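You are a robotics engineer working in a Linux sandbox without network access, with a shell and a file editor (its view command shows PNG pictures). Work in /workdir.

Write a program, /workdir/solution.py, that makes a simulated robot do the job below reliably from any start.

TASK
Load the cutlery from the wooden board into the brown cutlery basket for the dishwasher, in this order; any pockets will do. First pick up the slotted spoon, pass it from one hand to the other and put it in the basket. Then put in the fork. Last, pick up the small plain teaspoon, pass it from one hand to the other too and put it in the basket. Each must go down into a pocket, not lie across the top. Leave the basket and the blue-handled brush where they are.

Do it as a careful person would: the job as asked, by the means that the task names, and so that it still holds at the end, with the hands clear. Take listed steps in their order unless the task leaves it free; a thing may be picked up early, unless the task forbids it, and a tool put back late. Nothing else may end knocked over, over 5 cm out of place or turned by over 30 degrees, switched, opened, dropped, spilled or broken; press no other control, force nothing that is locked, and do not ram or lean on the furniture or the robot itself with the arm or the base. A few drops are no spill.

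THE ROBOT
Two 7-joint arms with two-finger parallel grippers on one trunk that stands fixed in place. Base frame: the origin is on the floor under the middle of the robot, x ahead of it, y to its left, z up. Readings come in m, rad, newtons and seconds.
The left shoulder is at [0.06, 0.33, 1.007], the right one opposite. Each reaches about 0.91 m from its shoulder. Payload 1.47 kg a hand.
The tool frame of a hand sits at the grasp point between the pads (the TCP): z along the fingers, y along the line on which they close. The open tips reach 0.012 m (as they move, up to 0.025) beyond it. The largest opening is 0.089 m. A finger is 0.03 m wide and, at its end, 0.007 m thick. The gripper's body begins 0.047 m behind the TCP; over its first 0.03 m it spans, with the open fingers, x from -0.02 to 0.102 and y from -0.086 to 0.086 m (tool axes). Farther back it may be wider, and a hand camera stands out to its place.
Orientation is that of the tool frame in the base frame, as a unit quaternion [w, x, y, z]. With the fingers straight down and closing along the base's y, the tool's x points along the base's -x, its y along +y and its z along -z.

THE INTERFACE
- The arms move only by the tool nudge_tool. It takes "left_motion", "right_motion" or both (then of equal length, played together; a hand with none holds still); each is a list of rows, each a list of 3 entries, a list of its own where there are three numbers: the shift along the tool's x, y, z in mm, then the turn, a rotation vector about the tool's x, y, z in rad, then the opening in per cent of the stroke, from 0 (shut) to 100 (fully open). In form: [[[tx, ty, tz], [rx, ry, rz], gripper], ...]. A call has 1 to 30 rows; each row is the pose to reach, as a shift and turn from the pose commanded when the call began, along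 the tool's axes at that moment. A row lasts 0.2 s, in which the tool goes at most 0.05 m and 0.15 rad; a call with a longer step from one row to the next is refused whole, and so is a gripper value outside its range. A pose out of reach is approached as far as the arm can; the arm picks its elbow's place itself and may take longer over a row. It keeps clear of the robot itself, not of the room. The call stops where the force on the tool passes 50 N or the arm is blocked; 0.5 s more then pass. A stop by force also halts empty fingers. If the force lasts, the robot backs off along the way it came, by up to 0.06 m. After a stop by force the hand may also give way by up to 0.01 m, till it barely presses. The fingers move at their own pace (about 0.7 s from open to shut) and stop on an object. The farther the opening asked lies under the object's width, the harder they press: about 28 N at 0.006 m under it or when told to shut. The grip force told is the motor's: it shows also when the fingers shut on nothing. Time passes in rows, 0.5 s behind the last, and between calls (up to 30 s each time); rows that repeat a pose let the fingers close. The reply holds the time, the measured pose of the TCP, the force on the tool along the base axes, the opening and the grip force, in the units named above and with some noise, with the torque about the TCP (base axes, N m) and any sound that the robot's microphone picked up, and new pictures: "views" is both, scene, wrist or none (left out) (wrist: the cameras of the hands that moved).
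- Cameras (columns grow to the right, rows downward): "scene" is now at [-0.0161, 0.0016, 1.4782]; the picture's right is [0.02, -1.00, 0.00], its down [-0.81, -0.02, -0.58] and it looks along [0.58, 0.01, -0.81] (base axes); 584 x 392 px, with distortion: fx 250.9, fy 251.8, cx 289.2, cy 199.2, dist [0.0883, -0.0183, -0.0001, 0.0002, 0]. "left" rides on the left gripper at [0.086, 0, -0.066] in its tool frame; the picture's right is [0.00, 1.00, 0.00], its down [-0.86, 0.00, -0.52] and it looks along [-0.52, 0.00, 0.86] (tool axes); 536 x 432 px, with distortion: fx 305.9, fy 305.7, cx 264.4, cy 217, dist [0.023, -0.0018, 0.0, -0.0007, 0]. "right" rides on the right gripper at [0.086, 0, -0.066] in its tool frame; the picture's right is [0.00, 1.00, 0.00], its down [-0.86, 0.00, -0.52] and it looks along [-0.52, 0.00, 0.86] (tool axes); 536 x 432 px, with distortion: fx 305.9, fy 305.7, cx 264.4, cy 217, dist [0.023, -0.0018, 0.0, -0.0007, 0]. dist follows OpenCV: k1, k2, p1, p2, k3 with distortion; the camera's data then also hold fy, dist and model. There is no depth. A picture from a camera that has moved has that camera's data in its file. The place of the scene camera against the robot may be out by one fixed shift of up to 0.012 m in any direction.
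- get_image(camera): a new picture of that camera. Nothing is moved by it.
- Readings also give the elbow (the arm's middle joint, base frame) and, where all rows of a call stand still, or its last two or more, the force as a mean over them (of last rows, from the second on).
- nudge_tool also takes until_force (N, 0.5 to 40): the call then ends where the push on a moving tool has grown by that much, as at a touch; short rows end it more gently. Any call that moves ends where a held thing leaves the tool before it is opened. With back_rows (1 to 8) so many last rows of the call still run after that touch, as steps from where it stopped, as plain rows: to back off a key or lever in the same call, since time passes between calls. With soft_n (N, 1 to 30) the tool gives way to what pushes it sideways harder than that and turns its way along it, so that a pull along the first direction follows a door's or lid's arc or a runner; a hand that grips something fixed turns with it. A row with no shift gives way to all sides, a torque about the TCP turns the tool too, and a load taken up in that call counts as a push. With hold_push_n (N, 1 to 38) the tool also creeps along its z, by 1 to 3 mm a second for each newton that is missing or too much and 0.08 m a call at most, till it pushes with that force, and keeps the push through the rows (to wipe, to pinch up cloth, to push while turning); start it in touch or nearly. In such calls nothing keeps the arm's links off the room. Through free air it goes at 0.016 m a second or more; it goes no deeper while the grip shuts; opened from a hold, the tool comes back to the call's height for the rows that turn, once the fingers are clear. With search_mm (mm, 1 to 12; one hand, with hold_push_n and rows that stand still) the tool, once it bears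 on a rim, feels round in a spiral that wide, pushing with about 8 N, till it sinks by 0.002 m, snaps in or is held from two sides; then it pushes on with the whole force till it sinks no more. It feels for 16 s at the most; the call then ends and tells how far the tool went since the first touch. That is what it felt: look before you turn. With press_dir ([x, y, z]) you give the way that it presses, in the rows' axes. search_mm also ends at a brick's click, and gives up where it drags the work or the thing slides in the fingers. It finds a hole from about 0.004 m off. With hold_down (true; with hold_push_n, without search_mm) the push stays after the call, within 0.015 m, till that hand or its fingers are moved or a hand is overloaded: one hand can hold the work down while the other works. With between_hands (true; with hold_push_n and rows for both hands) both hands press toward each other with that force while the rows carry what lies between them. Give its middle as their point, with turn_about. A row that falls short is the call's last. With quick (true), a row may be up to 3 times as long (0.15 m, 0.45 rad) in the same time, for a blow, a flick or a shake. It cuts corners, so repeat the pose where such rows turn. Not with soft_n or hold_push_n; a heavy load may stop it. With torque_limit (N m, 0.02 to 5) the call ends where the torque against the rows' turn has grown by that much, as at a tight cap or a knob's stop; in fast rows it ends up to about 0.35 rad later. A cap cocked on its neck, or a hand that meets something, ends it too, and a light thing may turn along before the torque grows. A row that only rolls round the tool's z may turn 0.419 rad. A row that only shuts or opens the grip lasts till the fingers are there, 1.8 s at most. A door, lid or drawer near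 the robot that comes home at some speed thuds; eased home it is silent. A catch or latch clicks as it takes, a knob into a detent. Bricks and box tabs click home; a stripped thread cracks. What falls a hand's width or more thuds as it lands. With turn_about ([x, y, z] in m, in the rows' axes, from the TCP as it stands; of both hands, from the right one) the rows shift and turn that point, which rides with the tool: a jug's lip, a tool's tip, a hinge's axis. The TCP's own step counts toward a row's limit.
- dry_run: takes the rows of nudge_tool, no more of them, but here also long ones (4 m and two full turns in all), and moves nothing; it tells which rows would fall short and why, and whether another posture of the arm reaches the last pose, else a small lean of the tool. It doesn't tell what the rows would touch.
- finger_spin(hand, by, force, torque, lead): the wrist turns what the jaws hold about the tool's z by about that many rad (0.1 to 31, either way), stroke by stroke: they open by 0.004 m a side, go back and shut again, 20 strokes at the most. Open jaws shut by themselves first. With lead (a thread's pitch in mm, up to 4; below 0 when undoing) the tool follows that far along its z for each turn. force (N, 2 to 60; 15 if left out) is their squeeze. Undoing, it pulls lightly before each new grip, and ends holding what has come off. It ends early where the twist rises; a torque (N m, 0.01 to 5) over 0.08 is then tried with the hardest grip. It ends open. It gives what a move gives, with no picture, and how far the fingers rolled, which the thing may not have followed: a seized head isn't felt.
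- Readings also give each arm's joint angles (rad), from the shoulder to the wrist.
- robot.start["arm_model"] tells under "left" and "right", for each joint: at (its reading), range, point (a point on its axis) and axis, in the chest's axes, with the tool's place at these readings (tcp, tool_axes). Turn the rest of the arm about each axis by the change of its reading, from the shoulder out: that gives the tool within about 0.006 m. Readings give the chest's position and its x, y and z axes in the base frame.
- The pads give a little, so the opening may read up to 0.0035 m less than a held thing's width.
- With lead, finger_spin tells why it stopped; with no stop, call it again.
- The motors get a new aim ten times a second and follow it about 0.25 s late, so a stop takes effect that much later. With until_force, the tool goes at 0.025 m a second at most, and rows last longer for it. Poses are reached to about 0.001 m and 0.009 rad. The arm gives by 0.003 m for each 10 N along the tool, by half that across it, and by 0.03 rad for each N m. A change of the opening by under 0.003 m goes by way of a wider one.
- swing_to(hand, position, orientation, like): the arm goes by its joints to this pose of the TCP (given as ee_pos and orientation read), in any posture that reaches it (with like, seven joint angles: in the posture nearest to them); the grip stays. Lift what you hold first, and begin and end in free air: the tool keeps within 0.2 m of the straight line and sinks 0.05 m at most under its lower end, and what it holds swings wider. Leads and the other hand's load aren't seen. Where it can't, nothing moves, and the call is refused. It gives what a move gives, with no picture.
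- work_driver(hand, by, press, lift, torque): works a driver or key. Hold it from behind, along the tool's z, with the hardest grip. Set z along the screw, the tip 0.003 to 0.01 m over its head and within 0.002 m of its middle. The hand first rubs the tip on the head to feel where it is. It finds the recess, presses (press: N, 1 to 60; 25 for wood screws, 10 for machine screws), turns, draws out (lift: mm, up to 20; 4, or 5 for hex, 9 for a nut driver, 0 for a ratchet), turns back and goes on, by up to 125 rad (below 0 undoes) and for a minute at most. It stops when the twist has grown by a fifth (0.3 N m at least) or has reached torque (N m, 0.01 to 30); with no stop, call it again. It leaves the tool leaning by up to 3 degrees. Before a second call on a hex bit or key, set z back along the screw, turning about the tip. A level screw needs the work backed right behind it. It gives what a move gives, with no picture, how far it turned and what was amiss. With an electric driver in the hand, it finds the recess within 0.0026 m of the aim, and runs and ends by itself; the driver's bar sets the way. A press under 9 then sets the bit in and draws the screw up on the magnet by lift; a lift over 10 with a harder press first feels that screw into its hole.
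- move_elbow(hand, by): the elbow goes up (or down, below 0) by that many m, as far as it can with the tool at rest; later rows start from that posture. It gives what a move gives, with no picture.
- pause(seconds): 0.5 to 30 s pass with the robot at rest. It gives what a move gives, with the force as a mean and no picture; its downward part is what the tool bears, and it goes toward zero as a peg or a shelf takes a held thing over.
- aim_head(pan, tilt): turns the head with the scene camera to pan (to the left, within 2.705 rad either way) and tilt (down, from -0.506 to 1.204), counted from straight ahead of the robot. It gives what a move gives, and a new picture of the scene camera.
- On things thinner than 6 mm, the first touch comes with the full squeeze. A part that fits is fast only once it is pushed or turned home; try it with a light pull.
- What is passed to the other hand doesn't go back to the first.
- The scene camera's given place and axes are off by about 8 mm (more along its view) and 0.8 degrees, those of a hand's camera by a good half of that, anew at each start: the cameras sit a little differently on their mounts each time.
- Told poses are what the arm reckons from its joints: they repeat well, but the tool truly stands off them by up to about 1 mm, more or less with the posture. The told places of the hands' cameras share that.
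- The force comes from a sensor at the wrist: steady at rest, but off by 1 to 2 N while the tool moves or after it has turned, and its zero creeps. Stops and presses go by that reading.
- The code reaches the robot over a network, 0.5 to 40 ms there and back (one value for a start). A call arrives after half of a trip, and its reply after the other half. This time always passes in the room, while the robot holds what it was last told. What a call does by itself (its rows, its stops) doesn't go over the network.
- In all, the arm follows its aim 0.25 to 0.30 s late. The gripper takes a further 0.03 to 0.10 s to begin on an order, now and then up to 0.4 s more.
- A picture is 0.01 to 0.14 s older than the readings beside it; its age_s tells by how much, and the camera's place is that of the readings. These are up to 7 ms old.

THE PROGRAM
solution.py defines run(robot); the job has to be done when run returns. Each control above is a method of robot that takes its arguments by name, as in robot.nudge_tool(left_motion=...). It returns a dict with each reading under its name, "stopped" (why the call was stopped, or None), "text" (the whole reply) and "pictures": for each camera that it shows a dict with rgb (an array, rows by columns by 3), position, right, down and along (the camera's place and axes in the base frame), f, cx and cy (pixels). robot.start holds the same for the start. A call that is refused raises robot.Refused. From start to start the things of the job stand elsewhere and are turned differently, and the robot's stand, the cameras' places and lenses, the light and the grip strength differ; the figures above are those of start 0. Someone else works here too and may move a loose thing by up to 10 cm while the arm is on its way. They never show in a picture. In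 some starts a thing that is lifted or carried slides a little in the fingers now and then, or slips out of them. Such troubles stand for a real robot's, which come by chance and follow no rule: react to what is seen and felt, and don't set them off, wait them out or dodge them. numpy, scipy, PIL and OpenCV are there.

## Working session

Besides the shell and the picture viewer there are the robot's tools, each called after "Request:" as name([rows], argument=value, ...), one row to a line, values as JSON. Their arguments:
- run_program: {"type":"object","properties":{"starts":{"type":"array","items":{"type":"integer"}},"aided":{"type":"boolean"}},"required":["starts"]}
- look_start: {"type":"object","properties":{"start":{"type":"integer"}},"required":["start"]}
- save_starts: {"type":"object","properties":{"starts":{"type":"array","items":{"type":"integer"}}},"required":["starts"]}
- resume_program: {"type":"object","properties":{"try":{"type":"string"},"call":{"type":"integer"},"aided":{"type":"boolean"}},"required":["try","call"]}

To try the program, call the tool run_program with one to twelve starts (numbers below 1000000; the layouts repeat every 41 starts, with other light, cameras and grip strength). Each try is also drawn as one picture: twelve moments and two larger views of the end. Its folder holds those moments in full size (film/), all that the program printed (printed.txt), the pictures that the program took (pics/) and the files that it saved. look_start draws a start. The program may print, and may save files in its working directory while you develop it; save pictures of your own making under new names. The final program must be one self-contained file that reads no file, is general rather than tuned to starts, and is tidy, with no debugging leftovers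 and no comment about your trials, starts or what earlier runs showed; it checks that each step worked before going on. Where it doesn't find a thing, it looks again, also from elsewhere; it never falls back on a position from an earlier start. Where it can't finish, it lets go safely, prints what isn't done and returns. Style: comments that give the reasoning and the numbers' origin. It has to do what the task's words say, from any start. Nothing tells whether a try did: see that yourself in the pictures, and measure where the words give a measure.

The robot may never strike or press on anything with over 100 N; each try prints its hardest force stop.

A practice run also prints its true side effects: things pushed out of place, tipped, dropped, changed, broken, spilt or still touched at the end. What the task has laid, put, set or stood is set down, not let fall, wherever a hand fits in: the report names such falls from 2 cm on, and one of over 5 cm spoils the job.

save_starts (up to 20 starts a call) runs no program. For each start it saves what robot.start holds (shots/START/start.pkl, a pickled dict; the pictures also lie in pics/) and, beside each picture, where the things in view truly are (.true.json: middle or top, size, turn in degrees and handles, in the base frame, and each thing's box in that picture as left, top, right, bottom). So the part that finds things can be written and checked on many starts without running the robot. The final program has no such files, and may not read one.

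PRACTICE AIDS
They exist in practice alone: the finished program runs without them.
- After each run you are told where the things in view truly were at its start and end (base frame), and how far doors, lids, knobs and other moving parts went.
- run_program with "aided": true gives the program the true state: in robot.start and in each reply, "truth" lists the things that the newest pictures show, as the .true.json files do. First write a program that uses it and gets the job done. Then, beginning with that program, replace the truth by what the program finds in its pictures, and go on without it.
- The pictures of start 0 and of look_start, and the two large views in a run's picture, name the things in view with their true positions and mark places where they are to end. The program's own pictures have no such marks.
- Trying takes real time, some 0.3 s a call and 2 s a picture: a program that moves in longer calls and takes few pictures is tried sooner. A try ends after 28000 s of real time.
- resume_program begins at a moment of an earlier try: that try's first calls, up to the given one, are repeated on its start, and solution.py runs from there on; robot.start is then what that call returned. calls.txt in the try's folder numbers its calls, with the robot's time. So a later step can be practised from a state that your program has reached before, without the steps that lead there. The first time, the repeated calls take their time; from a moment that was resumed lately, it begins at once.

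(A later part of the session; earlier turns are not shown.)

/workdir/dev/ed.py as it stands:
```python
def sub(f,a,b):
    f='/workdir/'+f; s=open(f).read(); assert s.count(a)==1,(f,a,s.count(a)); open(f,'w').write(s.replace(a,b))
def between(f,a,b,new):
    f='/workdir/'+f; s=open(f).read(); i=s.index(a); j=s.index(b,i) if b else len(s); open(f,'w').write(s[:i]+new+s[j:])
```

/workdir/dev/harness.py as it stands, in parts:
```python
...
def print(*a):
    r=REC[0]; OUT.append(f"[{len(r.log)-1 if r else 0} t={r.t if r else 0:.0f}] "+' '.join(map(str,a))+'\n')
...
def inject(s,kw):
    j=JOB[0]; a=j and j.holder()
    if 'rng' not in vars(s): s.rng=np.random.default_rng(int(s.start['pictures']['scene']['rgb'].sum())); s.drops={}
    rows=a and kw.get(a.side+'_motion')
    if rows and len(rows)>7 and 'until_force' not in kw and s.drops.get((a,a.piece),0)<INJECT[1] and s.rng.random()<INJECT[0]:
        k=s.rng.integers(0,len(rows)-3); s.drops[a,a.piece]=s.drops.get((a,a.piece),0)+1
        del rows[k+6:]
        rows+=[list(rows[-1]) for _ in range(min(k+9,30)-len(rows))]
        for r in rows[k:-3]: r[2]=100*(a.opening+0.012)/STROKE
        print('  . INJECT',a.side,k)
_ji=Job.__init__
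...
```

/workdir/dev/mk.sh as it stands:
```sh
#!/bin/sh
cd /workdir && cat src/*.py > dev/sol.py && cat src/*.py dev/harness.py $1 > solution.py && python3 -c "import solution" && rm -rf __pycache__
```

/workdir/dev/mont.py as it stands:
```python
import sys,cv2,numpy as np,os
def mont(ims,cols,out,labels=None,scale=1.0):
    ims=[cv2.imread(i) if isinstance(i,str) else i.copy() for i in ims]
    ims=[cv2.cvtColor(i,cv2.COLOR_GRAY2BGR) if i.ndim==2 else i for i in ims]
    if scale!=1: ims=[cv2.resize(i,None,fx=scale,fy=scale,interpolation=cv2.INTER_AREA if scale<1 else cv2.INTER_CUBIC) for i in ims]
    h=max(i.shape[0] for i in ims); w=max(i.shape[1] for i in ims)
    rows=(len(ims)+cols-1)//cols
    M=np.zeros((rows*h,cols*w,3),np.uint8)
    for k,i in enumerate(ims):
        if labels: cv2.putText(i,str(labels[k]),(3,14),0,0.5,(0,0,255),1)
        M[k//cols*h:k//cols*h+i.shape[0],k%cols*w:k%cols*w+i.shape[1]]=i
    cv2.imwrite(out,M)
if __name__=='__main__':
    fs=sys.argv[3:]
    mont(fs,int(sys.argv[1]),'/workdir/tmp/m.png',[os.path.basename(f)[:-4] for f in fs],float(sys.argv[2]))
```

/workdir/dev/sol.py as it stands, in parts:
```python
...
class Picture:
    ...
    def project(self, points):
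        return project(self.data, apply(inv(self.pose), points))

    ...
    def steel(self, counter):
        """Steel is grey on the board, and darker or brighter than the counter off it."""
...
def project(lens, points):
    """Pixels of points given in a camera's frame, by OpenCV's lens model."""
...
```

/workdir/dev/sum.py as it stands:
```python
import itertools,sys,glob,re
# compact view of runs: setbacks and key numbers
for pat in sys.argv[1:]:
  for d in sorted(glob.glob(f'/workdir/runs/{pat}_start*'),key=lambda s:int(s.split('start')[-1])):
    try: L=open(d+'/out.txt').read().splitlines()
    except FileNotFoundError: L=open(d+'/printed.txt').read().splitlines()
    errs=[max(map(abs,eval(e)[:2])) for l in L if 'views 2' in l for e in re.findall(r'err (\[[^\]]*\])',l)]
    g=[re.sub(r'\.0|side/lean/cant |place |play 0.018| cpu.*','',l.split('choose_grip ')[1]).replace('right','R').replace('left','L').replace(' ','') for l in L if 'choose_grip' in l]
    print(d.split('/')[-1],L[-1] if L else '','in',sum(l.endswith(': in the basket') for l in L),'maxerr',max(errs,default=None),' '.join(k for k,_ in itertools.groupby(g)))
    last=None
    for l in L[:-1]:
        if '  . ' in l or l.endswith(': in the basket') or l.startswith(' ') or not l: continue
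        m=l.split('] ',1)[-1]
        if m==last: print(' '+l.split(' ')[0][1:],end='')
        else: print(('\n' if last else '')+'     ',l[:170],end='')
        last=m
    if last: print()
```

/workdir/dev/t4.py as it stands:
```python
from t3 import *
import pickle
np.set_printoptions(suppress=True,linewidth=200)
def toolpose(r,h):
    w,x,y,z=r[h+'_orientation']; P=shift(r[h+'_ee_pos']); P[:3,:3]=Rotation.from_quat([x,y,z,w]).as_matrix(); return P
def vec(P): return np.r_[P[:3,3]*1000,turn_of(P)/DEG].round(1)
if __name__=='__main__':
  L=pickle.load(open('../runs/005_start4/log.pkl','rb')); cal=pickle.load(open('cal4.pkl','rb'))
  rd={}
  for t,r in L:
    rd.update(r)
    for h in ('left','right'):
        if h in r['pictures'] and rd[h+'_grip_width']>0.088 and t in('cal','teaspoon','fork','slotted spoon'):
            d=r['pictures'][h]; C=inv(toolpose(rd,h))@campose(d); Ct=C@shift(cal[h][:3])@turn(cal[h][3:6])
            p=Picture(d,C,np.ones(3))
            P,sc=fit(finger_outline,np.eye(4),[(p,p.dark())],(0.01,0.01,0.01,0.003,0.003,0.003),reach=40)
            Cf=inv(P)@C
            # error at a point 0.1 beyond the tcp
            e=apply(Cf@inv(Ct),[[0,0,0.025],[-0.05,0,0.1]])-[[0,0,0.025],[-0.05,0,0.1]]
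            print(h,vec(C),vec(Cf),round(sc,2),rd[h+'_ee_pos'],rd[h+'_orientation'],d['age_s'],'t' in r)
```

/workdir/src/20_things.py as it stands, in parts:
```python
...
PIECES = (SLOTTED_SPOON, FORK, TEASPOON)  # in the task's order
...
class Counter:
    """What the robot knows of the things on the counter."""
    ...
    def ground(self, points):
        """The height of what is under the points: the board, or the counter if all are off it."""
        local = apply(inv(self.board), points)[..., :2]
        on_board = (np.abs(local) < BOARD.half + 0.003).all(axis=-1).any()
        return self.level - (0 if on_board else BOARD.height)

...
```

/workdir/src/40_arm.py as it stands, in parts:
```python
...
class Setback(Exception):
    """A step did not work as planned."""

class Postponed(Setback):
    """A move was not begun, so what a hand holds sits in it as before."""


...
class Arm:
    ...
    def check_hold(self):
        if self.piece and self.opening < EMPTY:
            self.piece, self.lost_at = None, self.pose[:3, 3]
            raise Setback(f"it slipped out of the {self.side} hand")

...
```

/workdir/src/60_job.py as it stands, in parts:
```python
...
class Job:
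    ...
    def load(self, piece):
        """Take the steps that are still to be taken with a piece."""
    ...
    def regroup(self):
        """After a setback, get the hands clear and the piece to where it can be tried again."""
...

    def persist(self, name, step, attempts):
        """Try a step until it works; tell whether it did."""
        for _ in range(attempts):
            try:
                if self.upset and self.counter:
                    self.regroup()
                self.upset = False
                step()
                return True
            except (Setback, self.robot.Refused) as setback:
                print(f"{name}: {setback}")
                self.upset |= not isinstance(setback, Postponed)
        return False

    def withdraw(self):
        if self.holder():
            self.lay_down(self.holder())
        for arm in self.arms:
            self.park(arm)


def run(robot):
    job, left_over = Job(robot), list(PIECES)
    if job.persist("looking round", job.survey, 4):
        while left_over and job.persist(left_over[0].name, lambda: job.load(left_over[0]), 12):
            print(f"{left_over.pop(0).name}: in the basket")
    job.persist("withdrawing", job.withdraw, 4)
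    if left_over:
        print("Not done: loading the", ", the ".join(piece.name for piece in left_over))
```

```bash
cd /workdir; python3 dev/sum.py 018; grep -c "still_lies False" runs/018*/out.txt
```

```text
018_start4 [267 t=454] END cpu 87 in 3 maxerr 2 R096[0,0,0] L096[180,0,0] L048[0,25,0] L096[180,40,0] L048[180,-25,0] L0.15[180,0,0] R072[0,0,0]
      [54 t=95] slotted spoon: it slipped out of the left hand
      [91 t=158] slotted spoon: it lay awkwardly, and has been laid down anew
      [110 t=200] slotted spoon: it slipped out of the left hand
      [148 t=281] slotted spoon: it lay awkwardly, and has been laid down anew
      [172 t=327] DROP slotted spoon foot [126, 25, 20] ends [115, 25, -46] 66
      [198 t=367] DROP fork foot [-101, -43, 2] ends [-49, -43, -55] 50
      [218 t=390] teaspoon: it slipped out of the right hand
      [262 t=450] DROP teaspoon foot [-175, -35, 18] ends [-169, -53, -62] 70
018_start5 [132 t=210] END cpu 21 in 3 maxerr 1 R096[180,12,0] L0.15[0,-25,0] R072[0,0,0]
      [60 t=104] DROP slotted spoon foot [-143, -75, 19] ends [-171, -53, -46] 66
      [86 t=142] DROP fork foot [10, 21, 29] ends [12, 7, -45] 98
      [126 t=202] DROP teaspoon foot [-168, 14, 6] ends [-179, 47, -65] 68
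018_start9 [168 t=272] END cpu 30 in 3 maxerr 2 R096[180,0,0] L0.15[0,-12,0] R072[0,0,0]
      [62 t=103] DROP slotted spoon foot [48, -12, 38] ends [53, -41, -52] 59
      [82 t=130] fork: it slipped out of the left hand
      [124 t=205] DROP fork foot [-66, 69, 34] ends [-65, 24, -55] 118
      [163 t=267] DROP teaspoon foot [115, 70, 39] ends [156, 60, -68] 125
018_start15 [131 t=199] END cpu 20 in 3 maxerr 1 R096[0,0,0] L0.15[0,-12,0] R072[0,0,0]
      [61 t=102] DROP slotted spoon foot [-56, -5, 35] ends [-74, -23, -47] 118
      [88 t=138] DROP fork foot [136, 21, 12] ends [123, 52, -59] 120
      [126 t=194] DROP teaspoon foot [-132, -95, 21] ends [-38, -154, -128] 5
018_start16 [235 t=391] END cpu 65 in 3 maxerr 2 R096[0,0,0] L0.15[180,12,0] L0.15[0,-25,0] R072[0,0,0]
      [41 t=67] slotted spoon: it slipped out of the right hand
      [91 t=161] DROP slotted spoon foot [-185, 7, 38] ends [-155, 55, -50] 59
      [109 t=185] fork: it slipped out of the left hand 144
      [191 t=324] fork: it fell over the basket and lies nowhere else, so it should be in
      [230 t=387] DROP teaspoon foot [28, 59, 16] ends [12, 63, -58] 81
018_start17 [269 t=420] END cpu 75 in 3 maxerr 2 R096[0,0,0] R0.15[0,-40,0] R0.15[180,40,0] R0.14[180,-12,10] R072[0,0,0]
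      [39 t=64] slotted spoon: it slipped out of the right hand 69 100
      [144 t=231] DROP slotted spoon foot [-38, -16, 27] ends [-16, -17, -39] 77
      [185 t=289] fork: it slipped out of the right hand
      [226 t=360] DROP fork foot [-37, -54, 12] ends [-23, -56, -46] 84
      [264 t=414] DROP teaspoon foot [-117, -8, 17] ends [-159, -49, -76] 134
runs/018_start15/out.txt:0
runs/018_start16/out.txt:0
runs/018_start17/out.txt:1
runs/018_start4/out.txt:1
runs/018_start5/out.txt:0
runs/018_start9/out.txt:0
```

```bash
cd /workdir; cat dev/sl.py; python3 dev/sl.py 017; python3 dev/sl.py 018
```

```text
import pickle,sys,glob,numpy as np
from scipy.spatial.transform import Rotation
# list every hold: hand, duration, drift of the true centre in the tool frame, how it ended
def tp(r,h):
    w,x,y,z=r[h+'_orientation']; return np.array(r[h+'_ee_pos']),Rotation.from_quat([x,y,z,w]).as_matrix()
only='-d' in sys.argv
for pat in [a for a in sys.argv[1:] if a!='-d']:
 for d in sorted(glob.glob(f'/workdir/runs/{pat}*')):
  L=pickle.load(open(d+'/log.pkl','rb')); L=L[0] if isinstance(L,tuple) else L; out=[]
  for h in('left','right'):
    cur=None
    for i,(n,kw,r) in enumerate(L):
        if 't' not in r or h+'_grip_width' not in r: continue
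        w=r[h+'_grip_width']; asked=kw[h+'_motion'][-1][2] if n=='nudge_tool' and h+'_motion' in kw else None
        p,R=tp(r,h); T={t['name']:(np.array(t['centre'])-p)@R for t in r.get('truth',[]) if t['name'] in('fork','teaspoon','slotted spoon')}
        if cur is None:
            if asked==0 and w>0.001:
                nm=min(T,key=lambda k:np.linalg.norm(T[k])) if T else '?'
                cur=dict(i=i,t=r['t'],w=[w],tp=r['t'],n=nm,c=[T[nm]] if T else [],g=[r[h+'_grasp_force']])
        elif asked or w<0.001:
            dr=np.round((cur['c'][-1]-cur['c'][0])*1000).astype(int) if cur['c'] else np.zeros(3)
            if not only or not asked or abs(dr).max()>3:
              out.append((cur['i'],f"{h[0]}{cur['i']}{cur['n'][0]} w{cur['w'][0]*1000:.0f}>{cur['w'][-1]*1000:.0f} "+(f"DRIFT{dr} " if abs(dr).max()>3 else '')+(f"gmin{min(cur['g']):.0f} " if min(cur['g'])<15 else '')+(f"ok{r['t']-cur['t']:.0f}s" if asked else f"SLIP@{i} {cur['tp']-cur['t']:.0f}-{r['t']-cur['t']:.0f}s")))
            cur=None
        else:
            cur['w'].append(w); cur['tp']=r['t']; cur['g'].append(r[h+'_grasp_force'])
            if cur['n'] in T: cur['c'].append(T[cur['n']])
  if out: print(d.split('/')[-1],' | '.join(s for _,s in sorted(out)))
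017_start3 r40s w11>11 ok22s | l48s w3>3 DRIFT[-2  0  4] ok16s | r81f w22>22 SLIP@84 1-6s | r107f w22>22 SLIP@110 1-3s | r133f w22>22 SLIP@139 7-10s | r164f w22>22 SLIP@167 1-6s | r191f w22>22 ok14s | r222t w6>2 DRIFT[-6  1 30] gmin2 SLIP@225 1-2s | r248t w6>7 ok18s | l255t w4>4 ok14s
018_start15 r40s w11>11 ok15s | l47s w3>3 ok17s | l77f w22>22 ok12s | r105t w6>6 ok16s | l112t w4>4 ok16s
018_start16 r38s w11>11 DRIFT[-8  0 30] gmin0 SLIP@41 1-2s | r68s w11>11 ok21s | l76s w3>3 ok17s | l106f w22>22 SLIP@109 1-5s | l139f w22>22 SLIP@144 6-12s | r209t w7>7 ok17s | l216t w4>4 ok18s
018_start17 r38s w11>11 SLIP@39 0-1s | r66s w11>11 SLIP@69 1-4s | r97s w11>11 SLIP@100 2-4s | r123s w11>11 ok15s | l130s w3>3 ok14s | r182f w22>22 SLIP@185 1-5s | r212f w22>22 ok11s | r243t w6>6 ok16s | l250t w4>4 ok14s
018_start4 r39s w11>11 ok16s | l46s w3>3 SLIP@54 11-15s | l84s w11>11 ok13s | l104s w18>17 DRIFT[-7  1  8] SLIP@110 9-11s | l140s w9>8 DRIFT[0 0 6] ok15s | l160s w18>18 ok17s | l187f w22>22 ok12s | r215t w6>6 SLIP@218 1-3s | r241t w7>7 ok15s | l248t w4>4 ok17s
018_start5 r38s w11>11 ok17s | l46s w3>3 ok16s | l75f w22>22 ok11s | r105t w7>6 ok15s | l112t w4>4 ok18s
018_start9 r40s w11>11 ok17s | l48s w3>3 ok15s | l77f w22>22 SLIP@82 6-8s | l112f w23>23 ok13s | r142t w6>6 ok15s | l149t w4>4 ok17s
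```

```bash
cd /workdir/dev; cat > /tmp/e.py <<'EOF'
import sys; sys.path.insert(0,'/workdir/dev')
from ed import *
J='src/60_job.py'
sub('src/40_arm.py','''class Postponed(Setback):''','''class Slip(Setback):
    """A piece has left the fingers."""


class Postponed(Setback):''')
sub('src/40_arm.py','raise Setback(f"it slipped out','raise Slip(f"it slipped out')
between(J,'    def persist','    def withdraw','''    def persist(self, name, step):
        """Try a step until it works; tell whether it did.

        Slips come by chance, but any other setback that keeps coming is taken to be for good."""
        setbacks = []
        while len(setbacks) < 40:
            try:
                if self.upset and self.counter:
                    self.regroup()
                self.upset = False
                step()
                return True
            except (Setback, self.robot.Refused) as setback:
                print(f"{name}: {setback}")
                self.upset |= not isinstance(setback, Postponed)
                setbacks.append(str(setback))
                if setbacks.count(str(setback)) > 5 and not isinstance(setback, Slip):
                    break
        return False

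''')
between(J,'def run(robot)',None,'''def run(robot):
    job, left_over = Job(robot), list(PIECES)
    if job.persist("looking round", job.survey):
        while left_over and job.persist(left_over[0].name, lambda: job.load(left_over[0])):
            print(f"{left_over.pop(0).name}: in the basket")
    job.persist("withdrawing", job.withdraw)
    if left_over:
        print("Not done: loading the", ", the ".join(piece.name for piece in left_over))
''')
EOF
python3 /tmp/e.py; echo "
INJECT[:]=[0.35,1]" > x_inj.py; sh mk.sh dev/x_inj.py
```

```text
(no output)
```

Request:
run_program(starts=[14,6,10,18,19,1,12,13], aided=true)

```text
start 14: the program ran to its end; ended at 523 s after 255 calls; force stops 0; side effects: none; picture: runs/019_start14/film.png
truly, at the start (base frame, m): slotted spoon middle [0.679, -0.111, 0.89], turned -175.0 degrees; cutlery basket middle [0.633, 0.431, 0.934], turned 22.0 degrees; fork middle [0.51, 0.025, 0.89], turned -74.0 degrees; teaspoon middle [0.673, -0.17, 0.887], turned 0.0 degrees
truly, at the end (base frame, m): slotted spoon middle [0.657, 0.3, 0.955], turned -128.0 degrees; cutlery basket middle [0.633, 0.431, 0.934], turned 22.0 degrees; fork middle [0.657, 0.471, 0.957], turned -67.0 degrees; teaspoon middle [0.549, 0.54, 0.937], turned 113.0 degrees
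truly, parts that move: top bench drawer unit drawer slides from 0 (shut) to 475 (open) mm: 0 at the start, 0 to 0 on the way, 0 at the end; second bench drawer unit drawer slides from 0 (shut) to 475 (open) mm: 0 at the start, 0 to 0 on the way, 0 at the end; left bench cupboard door turns from 0 (shut) to 108 (open) degrees: 0 at the start, 0 to 0 on the way, 0 at the end; red stop button slides from 0 (shut) to 4 (open) mm: -0 at the start, -0 to -0 on the way, -0 at the end; green wash button slides from 0 (shut) to 4 (open) mm: -0 at the start, -0 to -0 on the way, -0 at the end; belt switch turns from 0 (shut) to 50 (open) degrees: 0 at the start, 0 to 0 on the way, 0 at the end; main switch turns from 0 (shut) to 90 (open) degrees: 0 at the start, 0 to 0 on the way, 0 at the end

start 6: the program ran to its end; ended at 717 s after 418 calls; force stops 0; side effects: none; picture: runs/019_start6/film.png
truly, at the start (base frame, m): slotted spoon middle [0.476, -0.262, 0.89], turned 111.0 degrees; cutlery basket middle [0.64, 0.321, 0.934], turned -80.0 degrees; fork middle [0.553, -0.083, 0.89], turned -149.0 degrees; teaspoon middle [0.62, -0.32, 0.887], turned 0.0 degrees
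truly, at the end (base frame, m): slotted spoon middle [0.578, 0.341, 0.948], turned 38.0 degrees; cutlery basket middle [0.64, 0.321, 0.934], turned -80.0 degrees; fork middle [0.498, 0.267, 0.94], turned 100.0 degrees; teaspoon middle [0.791, 0.389, 0.935], turned -171.0 degrees
truly, parts that move: right bench cupboard door turns from 0 (shut) to 108 (open) degrees: 0 at the start, 0 to 0 on the way, 0 at the end; top bench drawer unit drawer slides from 0 (shut) to 475 (open) mm: 0 at the start, 0 to 0 on the way, 0 at the end; left bench cupboard door turns from 0 (shut) to 108 (open) degrees: 0 at the start, 0 to 0 on the way, 0 at the end; belt switch turns from 0 (shut) to 50 (open) degrees: 0 at the start, 0 to 0 on the way, 0 at the end; main switch turns from 0 (shut) to 90 (open) degrees: 0 at the start, 0 to 0 on the way, 0 at the end; second bench drawer unit drawer slides from 0 (shut) to 475 (open) mm: 0 at the start, 0 to 0 on the way, 0 at the end

start 10: the program ran to its end; ended at 742 s after 390 calls; force stops 0; side effects: slotted spoon was dropped, not set down; slotted spoon was let fall 6 cm into its place; picture: runs/019_start10/film.png
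truly, at the start (base frame, m): slotted spoon middle [0.428, -0.126, 0.89], turned 18.0 degrees; cutlery basket middle [0.502, 0.394, 0.934], turned 179.0 degrees; fork middle [0.587, 0.004, 0.89], turned -160.0 degrees; teaspoon middle [0.535, -0.22, 0.887], turned 0.0 degrees; large wooden board middle [0.555, -0.21, 0.874], turned -90.0 degrees; dish brush middle [0.555, -0.34, 0.9], turned 0.0 degrees
truly, at the end (base frame, m): slotted spoon middle [0.554, 0.511, 0.954], turned 150.0 degrees; cutlery basket middle [0.502, 0.394, 0.934], turned 179.0 degrees; fork middle [0.478, 0.248, 0.959], turned 0.0 degrees; teaspoon middle [0.524, 0.365, 0.938], turned -54.0 degrees
truly, parts that move: left bench cupboard door turns from 0 (shut) to 108 (open) degrees: 0 at the start, 0 to 0 on the way, 0 at the end; top bench drawer unit drawer slides from 0 (shut) to 475 (open) mm: 0 at the start, 0 to 0 on the way, 0 at the end; second bench drawer unit drawer slides from 0 (shut) to 475 (open) mm: 0 at the start, 0 to 0 on the way, 0 at the end; right bench cupboard door turns from 0 (shut) to 108 (open) degrees: 0 at the start, 0 to 0 on the way, 0 at the end; red stop button slides from 0 (shut) to 4 (open) mm: -0 at the start, -0 to -0 on the way, -0 at the end; belt switch turns from 0 (shut) to 50 (open) degrees: 0 at the start, 0 to 0 on the way, 0 at the end; main switch turns from 0 (shut) to 90 (open) degrees: 0 at the start, 0 to 0 on the way, 0 at the end; green wash button slides from 0 (shut) to 4 (open) mm: -0 at the start, -0 to -0 on the way, -0 at the end

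start 18: the program ran to its end; ended at 1203 s after 717 calls; force stops 0; side effects: none; picture: runs/019_start18/film.png
truly, at the start (base frame, m): slotted spoon middle [0.518, -0.1, 0.89], turned 166.0 degrees; cutlery basket middle [0.639, 0.403, 0.934], turned -145.0 degrees; fork middle [0.487, 0.023, 0.89], turned -12.0 degrees; teaspoon middle [0.62, -0.237, 0.887], turned 0.0 degrees
truly, at the end (base frame, m): slotted spoon middle [0.711, 0.277, 0.966], turned -150.0 degrees; cutlery basket middle [0.639, 0.403, 0.934], turned -145.0 degrees; fork middle [0.591, 0.521, 0.95], turned 109.0 degrees; teaspoon middle [0.61, 0.206, 0.876], turned -90.0 degrees
truly, parts that move: left bench cupboard door turns from 0 (shut) to 108 (open) degrees: 0 at the start, 0 to 0 on the way, 0 at the end; right bench cupboard door turns from 0 (shut) to 108 (open) degrees: 0 at the start, 0 to 0 on the way, 0 at the end; top bench drawer unit drawer slides from 0 (shut) to 475 (open) mm: 0 at the start, 0 to 0 on the way, 0 at the end; second bench drawer unit drawer slides from 0 (shut) to 475 (open) mm: 0 at the start, 0 to 0 on the way, 0 at the end; red stop button slides from 0 (shut) to 4 (open) mm: -0 at the start, -0 to -0 on the way, -0 at the end; green wash button slides from 0 (shut) to 4 (open) mm: -0 at the start, -0 to -0 on the way, -0 at the end; belt switch turns from 0 (shut) to 50 (open) degrees: 0 at the start, 0 to 0 on the way, 0 at the end; main switch turns from 0 (shut) to 90 (open) degrees: 0 at the start, 0 to 0 on the way, 0 at the end

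start 19: the program ran to its end; ended at 456 s after 241 calls; force stops 0; side effects: none; picture: runs/019_start19/film.png
truly, at the start (base frame, m): slotted spoon middle [0.585, -0.203, 0.89], turned -149.0 degrees; cutlery basket middle [0.655, 0.293, 0.934], turned -75.0 degrees; fork middle [0.593, -0.109, 0.89], turned -180.0 degrees; teaspoon middle [0.62, -0.33, 0.887], turned 0.0 degrees
truly, at the end (base frame, m): slotted spoon middle [0.615, 0.228, 0.955], turned 104.0 degrees; cutlery basket middle [0.655, 0.293, 0.934], turned -75.0 degrees; fork middle [0.597, 0.301, 0.959], turned -75.0 degrees; teaspoon middle [0.53, 0.225, 0.934], turned 174.0 degrees
truly, parts that move: right bench cupboard door turns from 0 (shut) to 108 (open) degrees: 0 at the start, 0 to 0 on the way, 0 at the end; left bench cupboard door turns from 0 (shut) to 108 (open) degrees: 0 at the start, 0 to 0 on the way, 0 at the end; top bench drawer unit drawer slides from 0 (shut) to 475 (open) mm: 0 at the start, 0 to 0 on the way, 0 at the end; second bench drawer unit drawer slides from 0 (shut) to 475 (open) mm: 0 at the start, 0 to 0 on the way, 0 at the end

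start 1: the program ran to its end; ended at 620 s after 373 calls; force stops 0; side effects: none; picture: runs/019_start1/film.png
truly, at the start (base frame, m): slotted spoon middle [0.605, -0.286, 0.89], turned -178.0 degrees; cutlery basket middle [0.559, 0.111, 0.934], turned 101.0 degrees; fork middle [0.507, -0.093, 0.89], turned 23.0 degrees; teaspoon middle [0.62, -0.35, 0.887], turned 0.0 degrees
truly, at the end (base frame, m): slotted spoon middle [0.567, 0.179, 0.958], turned -10.0 degrees; cutlery basket middle [0.559, 0.111, 0.934], turned 101.0 degrees; fork middle [0.607, 0.099, 0.959], turned 102.0 degrees; teaspoon middle [0.53, 0.074, 0.937], turned -145.0 degrees
truly, parts that move: right bench cupboard door turns from 0 (shut) to 108 (open) degrees: 0 at the start, 0 to 0 on the way, 0 at the end; top bench drawer unit drawer slides from 0 (shut) to 475 (open) mm: 0 at the start, 0 to 0 on the way, 0 at the end; left bench cupboard door turns from 0 (shut) to 108 (open) degrees: 0 at the start, 0 to 0 on the way, 0 at the end

start 12: the program ran to its end; ended at 566 s after 278 calls; force stops 0; side effects: slotted spoon was dropped, not set down; slotted spoon was let fall 18 cm into its place; picture: runs/019_start12/film.png
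truly, at the start (base frame, m): slotted spoon middle [0.589, -0.048, 0.89], turned 178.0 degrees; cutlery basket middle [0.581, 0.311, 0.934], turned -85.0 degrees; fork middle [0.461, -0.033, 0.89], turned 93.0 degrees; teaspoon middle [0.567, -0.22, 0.887], turned 0.0 degrees; large wooden board middle [0.587, -0.21, 0.874], turned -90.0 degrees
truly, at the end (base frame, m): slotted spoon middle [0.651, 0.21, 0.869], turned 177.0 degrees; cutlery basket middle [0.581, 0.311, 0.934], turned -85.0 degrees; fork middle [0.461, -0.033, 0.89], turned 93.0 degrees; teaspoon middle [0.567, -0.22, 0.887], turned 0.0 degrees
truly, parts that move: left bench cupboard door turns from 0 (shut) to 108 (open) degrees: 0 at the start, 0 to 0 on the way, 0 at the end; top bench drawer unit drawer slides from 0 (shut) to 475 (open) mm: 0 at the start, 0 to 0 on the way, 0 at the end

start 13: the program ran to its end; ended at 583 s after 308 calls; force stops 0; side effects: fork on the floor; picture: runs/019_start13/film.png
truly, at the start (base frame, m): slotted spoon middle [0.657, -0.007, 0.89], turned -147.0 degrees; cutlery basket middle [0.598, 0.453, 0.934], turned 50.0 degrees; fork middle [0.524, 0.131, 0.89], turned -25.0 degrees; teaspoon middle [0.62, -0.12, 0.887], turned 0.0 degrees; large wooden board middle [0.64, -0.11, 0.874], turned -90.0 degrees
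truly, at the end (base frame, m): slotted spoon middle [0.626, 0.408, 0.965], turned -139.0 degrees; cutlery basket middle [0.598, 0.453, 0.934], turned 50.0 degrees; fork middle [0.186, 0.318, 0.001], turned -121.0 degrees; teaspoon middle [0.45, 0.537, 0.934], turned -83.0 degrees
truly, parts that move: top bench drawer unit drawer slides from 0 (shut) to 475 (open) mm: 0 at the start, 0 to 0 on the way, 0 at the end; second bench drawer unit drawer slides from 0 (shut) to 475 (open) mm: 0 at the start, 0 to 0 on the way, 0 at the end; left bench cupboard door turns from 0 (shut) to 108 (open) degrees: 0 at the start, 0 to 0 on the way, 0 at the end; belt switch turns from 0 (shut) to 50 (open) degrees: 0 at the start, 0 to 0 on the way, 0 at the end; red stop button slides from 0 (shut) to 4 (open) mm: -0 at the start, -0 to -0 on the way, -0 at the end; green wash button slides from 0 (shut) to 4 (open) mm: -0 at the start, -0 to -0 on the way, -0 at the end; main switch turns from 0 (shut) to 90 (open) degrees: 0 at the start, 0 to 0 on the way, 0 at the end
```

```bash
cd /workdir; sed -i "s/print('  . INJECT'/print('INJECT'/" dev/harness.py; python3 dev/sum.py 019 | cut -c1-260; grep INJECT runs/019*/out.txt | sed 's/runs.019_//; s/.out.txt//; s/t=[0-9]*//; s/ *\. INJECT//' | tr '\n' ' '
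```

```text
019_start1 [373 t=620] END cpu 113 in 3 maxerr 2 R096[180,0,0] R096[180,12,0] R0.15[0,-12,0] R072[0,0,0] L072[0,25,0] L05[0,55,0] L072[0,0,10] L05[0,55,0] L03[0,55,0]
      [42 t=70] slotted spoon: it slipped out of the right hand
      [107 t=176] fork: it slipped out of the right hand 135
      [191 t=296] teaspoon: it slipped out of the right hand
      [228 t=349] teaspoon: it slipped out of the left hand
      [266 t=418] teaspoon: it lay awkwardly, and has been laid down anew
      [281 t=447] teaspoon: it slipped out of the left hand
      [314 t=504] teaspoon: it lay awkwardly, and has been laid down anew
      [329 t=535] teaspoon: it slipped out of the left hand
019_start6 [418 t=717] END cpu 147 in 3 maxerr 2 R096[0,0,0] L0.15[180,25,0] L0.15[0,-25,0] L0.15[180,25,0] L0.15[0,-25,0] R0.15[180,0,0] L0.15[0,-25,0] L0.15[180,25,0] R072[0,0,0] L072[0,-25,0] L04[180,-40,0]
      [90 t=164] fork: it slipped out of the left hand
      [116 t=205] fork: it is not where it was 143 176 210 255
      [334 t=564] teaspoon: it slipped out of the left hand
      [373 t=634] teaspoon: it lay awkwardly, and has been laid down anew
019_start10 [390 t=742] END cpu 180 in 3 maxerr 2 R096[0,0,0] L048[0,25,0] L096[180,0,0] L048[180,-25,0] L096[180,0,0] L048[0,25,0] R0.15[180,12,0] R072[0,0,0]
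      [44 t=70] slotted spoon: it slipped out of the right hand
      [87 t=148] slotted spoon: it slipped out of the left hand 119
      [159 t=308] slotted spoon: it lay awkwardly, and has been laid down anew
      [183 t=358] slotted spoon: it slipped out of the left hand
      [217 t=418] slotted spoon: it lay awkwardly, and has been laid down anew
      [240 t=480] slotted spoon: it slipped out of the left hand
      [282 t=556] slotted spoon: it fell over the basket and lies nowhere else, so it should be in
      [334 t=644] teaspoon: it slipped out of the right hand
019_start12 [278 t=566] END cpu 190 in 0 maxerr 2 R096[0,0,0]
      [56 t=106] slotted spoon: it slipped out of the left hand
      [92 t=178] slotted spoon: found no way to grip it 132 166 208 233 274
      [278 t=566] Not done: loading the slotted spoon, the fork, the teaspoon
019_start13 [308 t=583] END cpu 130 in 3 maxerr 2 R096[180,12,0] L096[0,0,0] L048[0,25,0] L0.15[0,0,0] R072[0,0,0] L072[0,0,0] L05[0,55,0]
      [53 t=93] slotted spoon: it slipped out of the left hand
      [85 t=154] slotted spoon: it lay awkwardly, and has been laid down anew
      [127 t=237] fork: it slipped out of the left hand
      [176 t=320] fork: it fell over the basket and lies nowhere else, so it should be in
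      [200 t=357] teaspoon: it slipped out of the right hand
      [247 t=443] teaspoon: it slipped out of the left hand
      [281 t=503] teaspoon: it lay awkwardly, and has been laid down anew
019_start14 [255 t=523] END cpu 139 in 3 maxerr 3 R096[180,12,0] L048[0,55,0]play009 L057[0,55,0]play009 L0.15[0,0,0] R072[0,0,0] L072[0,0,0] L04[180,-40,0] L03[0,55,0] L072[0,0,0] L04[0,55,0]
      [55 t=96] slotted spoon: it slipped out of the left hand
      [148 t=297] teaspoon: it slipped out of the left hand
      [180 t=353] teaspoon: it lay awkwardly, and has been laid down anew
      [193 t=401] teaspoon: it slipped out of the left hand
      [228 t=462] teaspoon: it lay awkwardly, and has been laid down anew
019_start18 [717 t=1203] END cpu 267 in 2 maxerr 258 R096[0,0,0] L096[0,0,0] L096[180,0,0] L048[180,-12,0] L0.15[0,0,0] L032[180,0,0] R072[0,0,0] L072[0,0,0] L05[0,55,0]
      [41 t=74] slotted spoon: it slipped out of the right hand
      [85 t=157] slotted spoon: it slipped out of the left hand
      [104 t=197] slotted spoon: it is not where it was 126 147 169 190
      [222 t=442] slotted spoon: it slipped out of the left hand
      [279 t=555] fork: it slipped out of the left hand
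      [338 t=667] teaspoon: it slipped out of the right hand
      [374 t=719] teaspoon: it slipped out of the left hand
      [408 t=776] teaspoon: it lay awkwardly, and has been laid down anew
      [425 t=814] teaspoon: it slipped out of the left hand
      [478 t=892] teaspoon: it is nowhere to be seen 517 567 605 658 715
      [717 t=1203] Not done: loading the teaspoon
019_start19 [241 t=456] END cpu 91 in 3 maxerr 2 R096[180,12,0] L057[180,-25,0] L0.15[0,-12,0] R072[0,0,0] L072[180,0,0] L05[0,55,0] L04[0,55,0]
      [52 t=92] slotted spoon: it slipped out of the left hand
      [108 t=198] fork: it slipped out of the left hand
      [177 t=318] teaspoon: it slipped out of the left hand
      [213 t=380] teaspoon: it lay awkwardly, and has been laid down anew
start1:[41 ] right 5 start1:[106 ] right 10 start1:[227 ] left 1 start10:[43 ] right 12 start10:[86 ] left 4 start10:[333 ] right 11 start12:[55 ] left 7 start13:[52 ] left 7 start13:[126 ] left 11 start13:[199 ] right 8 start13:[246 ] left 21 start14:[54 ] left 1 start14:[147 ] left 6 start18:[40 ] right 8 start18:[84 ] left 4 start18:[278 ] left 15 start18:[337 ] right 8 start18:[373 ] left 6 start19:[51 ] left 7 start19:[107 ] left 4 start19:[176 ] left 6 start6:[89 ] left 1 start6:[333 ] left 5 
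```

```bash
cd /workdir; f(){ awk -v a=$2 -v b=$3 '{n=substr($1,2)+0; if(n>=a&&n<=b)print}' runs/$1/out.txt | grep -v "head_pic\|find_box" | sed 's/ | teas[^|]*tilt 0//; s/cpu=.*//; s/  \. //' | cut -c1-200; }; f 019_start6 90 143; echo; f 019_start18 85 126; echo; f 019_start10 205 240
```

```text
[90 t=164] fork: it slipped out of the left hand
[93 t=167] spot_pieces views 1 
[99 t=177] spot_pieces views 1 
[102 t=182] spot_pieces views 1 | fork [460, 62, 885] yaw -104 pitch -0 roll -0 err [9, -7, 16] 1 tilt 174 
[108 t=189] spot_pieces views 2 | fork [450, 70, 867] yaw -105 pitch 4 roll -180 err [-1, 1, -2] 0 tilt 174 
[108 t=189] choose_grip left place 0.15 side/lean/cant [0.0, -25.0, 0.0] play 0.018 
[116 t=205] spot_pieces views 2 
[116 t=205] fork: it is not where it was
[121 t=212] spot_pieces views 1 
[126 t=220] spot_pieces views 1 
[129 t=224] spot_pieces views 1 | fork [460, 61, 885] yaw -104 pitch -0 roll -0 err [9, -8, 16] 1 tilt 174 
[135 t=231] spot_pieces views 2 | fork [451, 70, 869] yaw -105 pitch 4 roll -179 err [0, 1, 0] 0 tilt 174 
[135 t=231] choose_grip left place 0.15 side/lean/cant [0.0, -25.0, 0.0] play 0.018 
[143 t=248] spot_pieces views 2 
[143 t=248] fork: it is not where it was

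[85 t=157] slotted spoon: it slipped out of the left hand
[88 t=159] spot_pieces views 1 | fork [485, 19, 878] yaw -12 pitch -0 roll -0 err [-2, -4, -12] -0 tilt 1 | slot [541, 255, 877] yaw -70 pitch 0 roll -0 err [-1, 4, -1] 0 tilt 0 
[96 t=175] spot_pieces views 2 | slot [541, 251, 874] yaw -70 pitch -2 roll -1 err [-1, 0, -4] 0 tilt 0 
[96 t=175] choose_grip left place 0.096 side/lean/cant [0.0, 0.0, 0.0] play 0.018 
[104 t=197] spot_pieces views 2 
[104 t=197] slotted spoon: it is not where it was
[109 t=204] spot_pieces views 1 | slot [542, 253, 877] yaw -70 pitch 0 roll -0 err [0, 2, -1] 0 tilt 0 
[117 t=219] spot_pieces views 2 | slot [541, 251, 874] yaw -70 pitch -1 roll -1 err [-1, 0, -4] 0 tilt 0 
[117 t=219] choose_grip left place 0.096 side/lean/cant [0.0, 0.0, 0.0] play 0.018 
[126 t=243] spot_pieces views 2 
[126 t=243] slotted spoon: it is not where it was

[205 t=398] spot_pieces views 2 | slot [492, -168, 887] yaw 43 pitch -0 roll -0 err [1, 1, -3] 0 tilt 0 
[208 t=405] still_lies True 
[209 t=406] touch left hit=False left [0, 0, 0] w=27.6 
[210 t=408] touch left hit=True left [0, 0, 9] w=27.6 
[211 t=410] take left slotted spoon w=10.4 at [493, -167, 906] 
[215 t=416] touch left hit=True left [0, 0, 12] w=10.4 
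[217 t=418] lay_down  
[217 t=418] slotted spoon: it lay awkwardly, and has been laid down anew
[217 t=418] choose_grip left place 0.048 side/lean/cant [0.0, 25.0, 0.0] play 0.018 
[224 t=439] spot_pieces views 2 | slot [552, -89, 887] yaw 20 pitch -1 roll 1 err [-1, -1, -3] -0 tilt 0 | fork [604, 7, 890] yaw -159 pitch 0 roll -0 err [0, -1, 0] -0 tilt 0 
[227 t=446] still_lies True 
[228 t=448] touch left hit=False left [0, 0, -1] w=34.5 
[229 t=450] touch left hit=True left [-1, -1, 9] w=34.5 
[230 t=451] take left slotted spoon w=18.5 at [507, -106, 910] 
[234 t=460] turn_upright  
[240 t=480] slotted spoon: it slipped out of the left hand
```

```bash
cd /workdir/dev; cat > o1.py <<'EOF'
from t4 import *
import glob,sys,os
from mont import mont
BY={p.name:p for p in PIECES}
def mkpic(e):
    p=Picture(e[0],e[1],e[3]); p.hidden=e[2]; return p
def cases(pats=('01[4-9]','0[2-9]?')):
    for pat in pats:
      for d in sorted(glob.glob(f'../runs/{pat}_start*')):
        try: L,N=pickle.load(open(d+'/log.pkl','rb'))
        except Exception: continue
        for n in N:
            if n[0]=='pieces': yield d[8:],n
if __name__=='__main__':
    out=[]
    for d,n in cases():
        _,call,pics,board,basket,centre,within,names,T=n
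        for nm in names:
            t=T.get(nm)
            if t and 0.86<t['centre'][2]<0.9 and Counter(board,basket).ground(np.array(t['centre']))<board[2,3]-0.005 and np.abs(np.array(t['centre'])-centre)[:2].max()<within-0.05:
                out.append((d,n,nm))
    pickle.dump(out,open('off.pkl','wb'))
    import itertools
    for k,g in itertools.groupby(enumerate(out),key=lambda e:(e[1][0],e[1][2],tuple(e[1][1][8][e[1][2]]['centre']))): print(k,[f"{i}:{e[1][1]}/{len(e[1][2])}" for i,e in g])
EOF
python3 o1.py | tr -d "'"
```

```text
(016_start42, teaspoon, (0.644, -0.047, 0.882)) [0:270/1, 1:276/2, 2:284/2]
(018_start4, slotted spoon, (0.686, 0.327, 0.878)) [3:57/1, 4:63/2, 5:69/2, 6:78/2]
(019_start1, teaspoon, (0.645, -0.047, 0.882)) [7:288/1, 8:294/2, 9:302/2]
(019_start12, slotted spoon, (0.651, 0.21, 0.869)) [10:59/1, 11:67/1, 12:79/2, 13:84/1, 14:92/2, 15:99/1, 16:113/1, 17:124/1, 18:132/2, 19:139/1, 20:147/1, 21:158/1, 22:166/2, 23:173/1, 24:181/1, 25:195/2, 26:200/1, 27:208/2, 28:215/1, 29:225/1, 30:233/2, 31:240/1, 32:248/1, 33:261/2, 34:266/1, 35:274/2]
(019_start13, teaspoon, (0.528, 0.185, 0.882)) [36:255/1, 37:263/2, 38:269/2]
(019_start14, slotted spoon, (0.599, 0.132, 0.885)) [39:58/1, 40:69/2, 41:75/2]
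(019_start14, teaspoon, (0.529, 0.17, 0.875)) [42:151/1, 43:162/2, 44:168/2]
(019_start18, slotted spoon, (0.542, 0.251, 0.878)) [45:88/1, 46:96/2, 47:104/2, 48:109/1, 49:117/2, 50:126/2, 51:131/1, 52:139/2, 53:147/2, 54:152/1, 55:160/2, 56:169/2, 57:174/1, 58:182/2, 59:190/2, 60:195/1, 61:203/2, 62:212/2]
(019_start18, teaspoon, (0.61, 0.206, 0.876)) [63:430/1, 64:438/1, 65:454/1, 66:457/1, 67:472/1, 68:475/1, 69:478/1, 70:481/1, 71:489/1, 72:497/1, 73:500/1, 74:511/1, 75:514/1, 76:517/1, 77:520/1, 78:528/1, 79:542/1, 80:545/1, 81:561/1, 82:564/1, 83:567/1, 84:570/1, 85:578/1, 86:586/1, 87:589/1, 88:599/1, 89:602/1, 90:605/1, 91:608/1, 92:616/1, 93:624/1, 94:627/1, 95:650/1, 96:653/1, 97:658/1, 98:663/1, 99:671/1, 100:679/1, 101:682/1, 102:697/1, 103:700/1, 104:709/2, 105:715/1]
(019_start19, teaspoon, (0.61, -0.021, 0.882)) [106:185/1, 107:191/2, 108:199/2]
(019_start6, fork, (0.451, 0.069, 0.869)) [109:93/1, 110:102/1, 111:108/2, 112:116/2, 113:121/1, 114:129/1, 115:135/2, 116:143/2, 117:148/1, 118:156/1, 119:162/2, 120:176/2, 121:181/1, 122:190/2, 123:196/1, 124:202/2, 125:210/2, 126:215/1, 127:223/1, 128:229/2, 129:235/1, 130:241/2, 131:247/2, 132:255/2, 133:260/1, 134:268/1, 135:274/2, 136:288/2]
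```

```bash
cd /workdir/dev; cat > o2.py <<'EOF'
from o1 import *
C=pickle.load(open('off.pkl','rb')); ims=[]; lab=[]
for i in map(int,sys.argv[1:]):
    d,(_,call,pics,board,basket,centre,within,names,T),nm=C[i]; c=Counter(board,basket)
    for e in pics:
        p=mkpic(e); ev=p.steel(c); u,v=p.project(np.array(T[nm]['centre'])).astype(int); h=100
        E=np.dstack([np.nan_to_num(ev)*255]*3).astype(np.uint8); E[np.isnan(ev)]=(90,0,0)
        for im in (e[0]['rgb'][...,::-1],E):
            ims.append(cv2.getRectSubPix(np.ascontiguousarray(im),(2*h,2*h),(float(u),float(v)))); lab.append(i)
mont(ims,8,'../tmp/m.png',lab)
EOF
python3 o2.py 47 112 109 63 64 65 66 67 68 69 12 46
```

```text
(no output)
```

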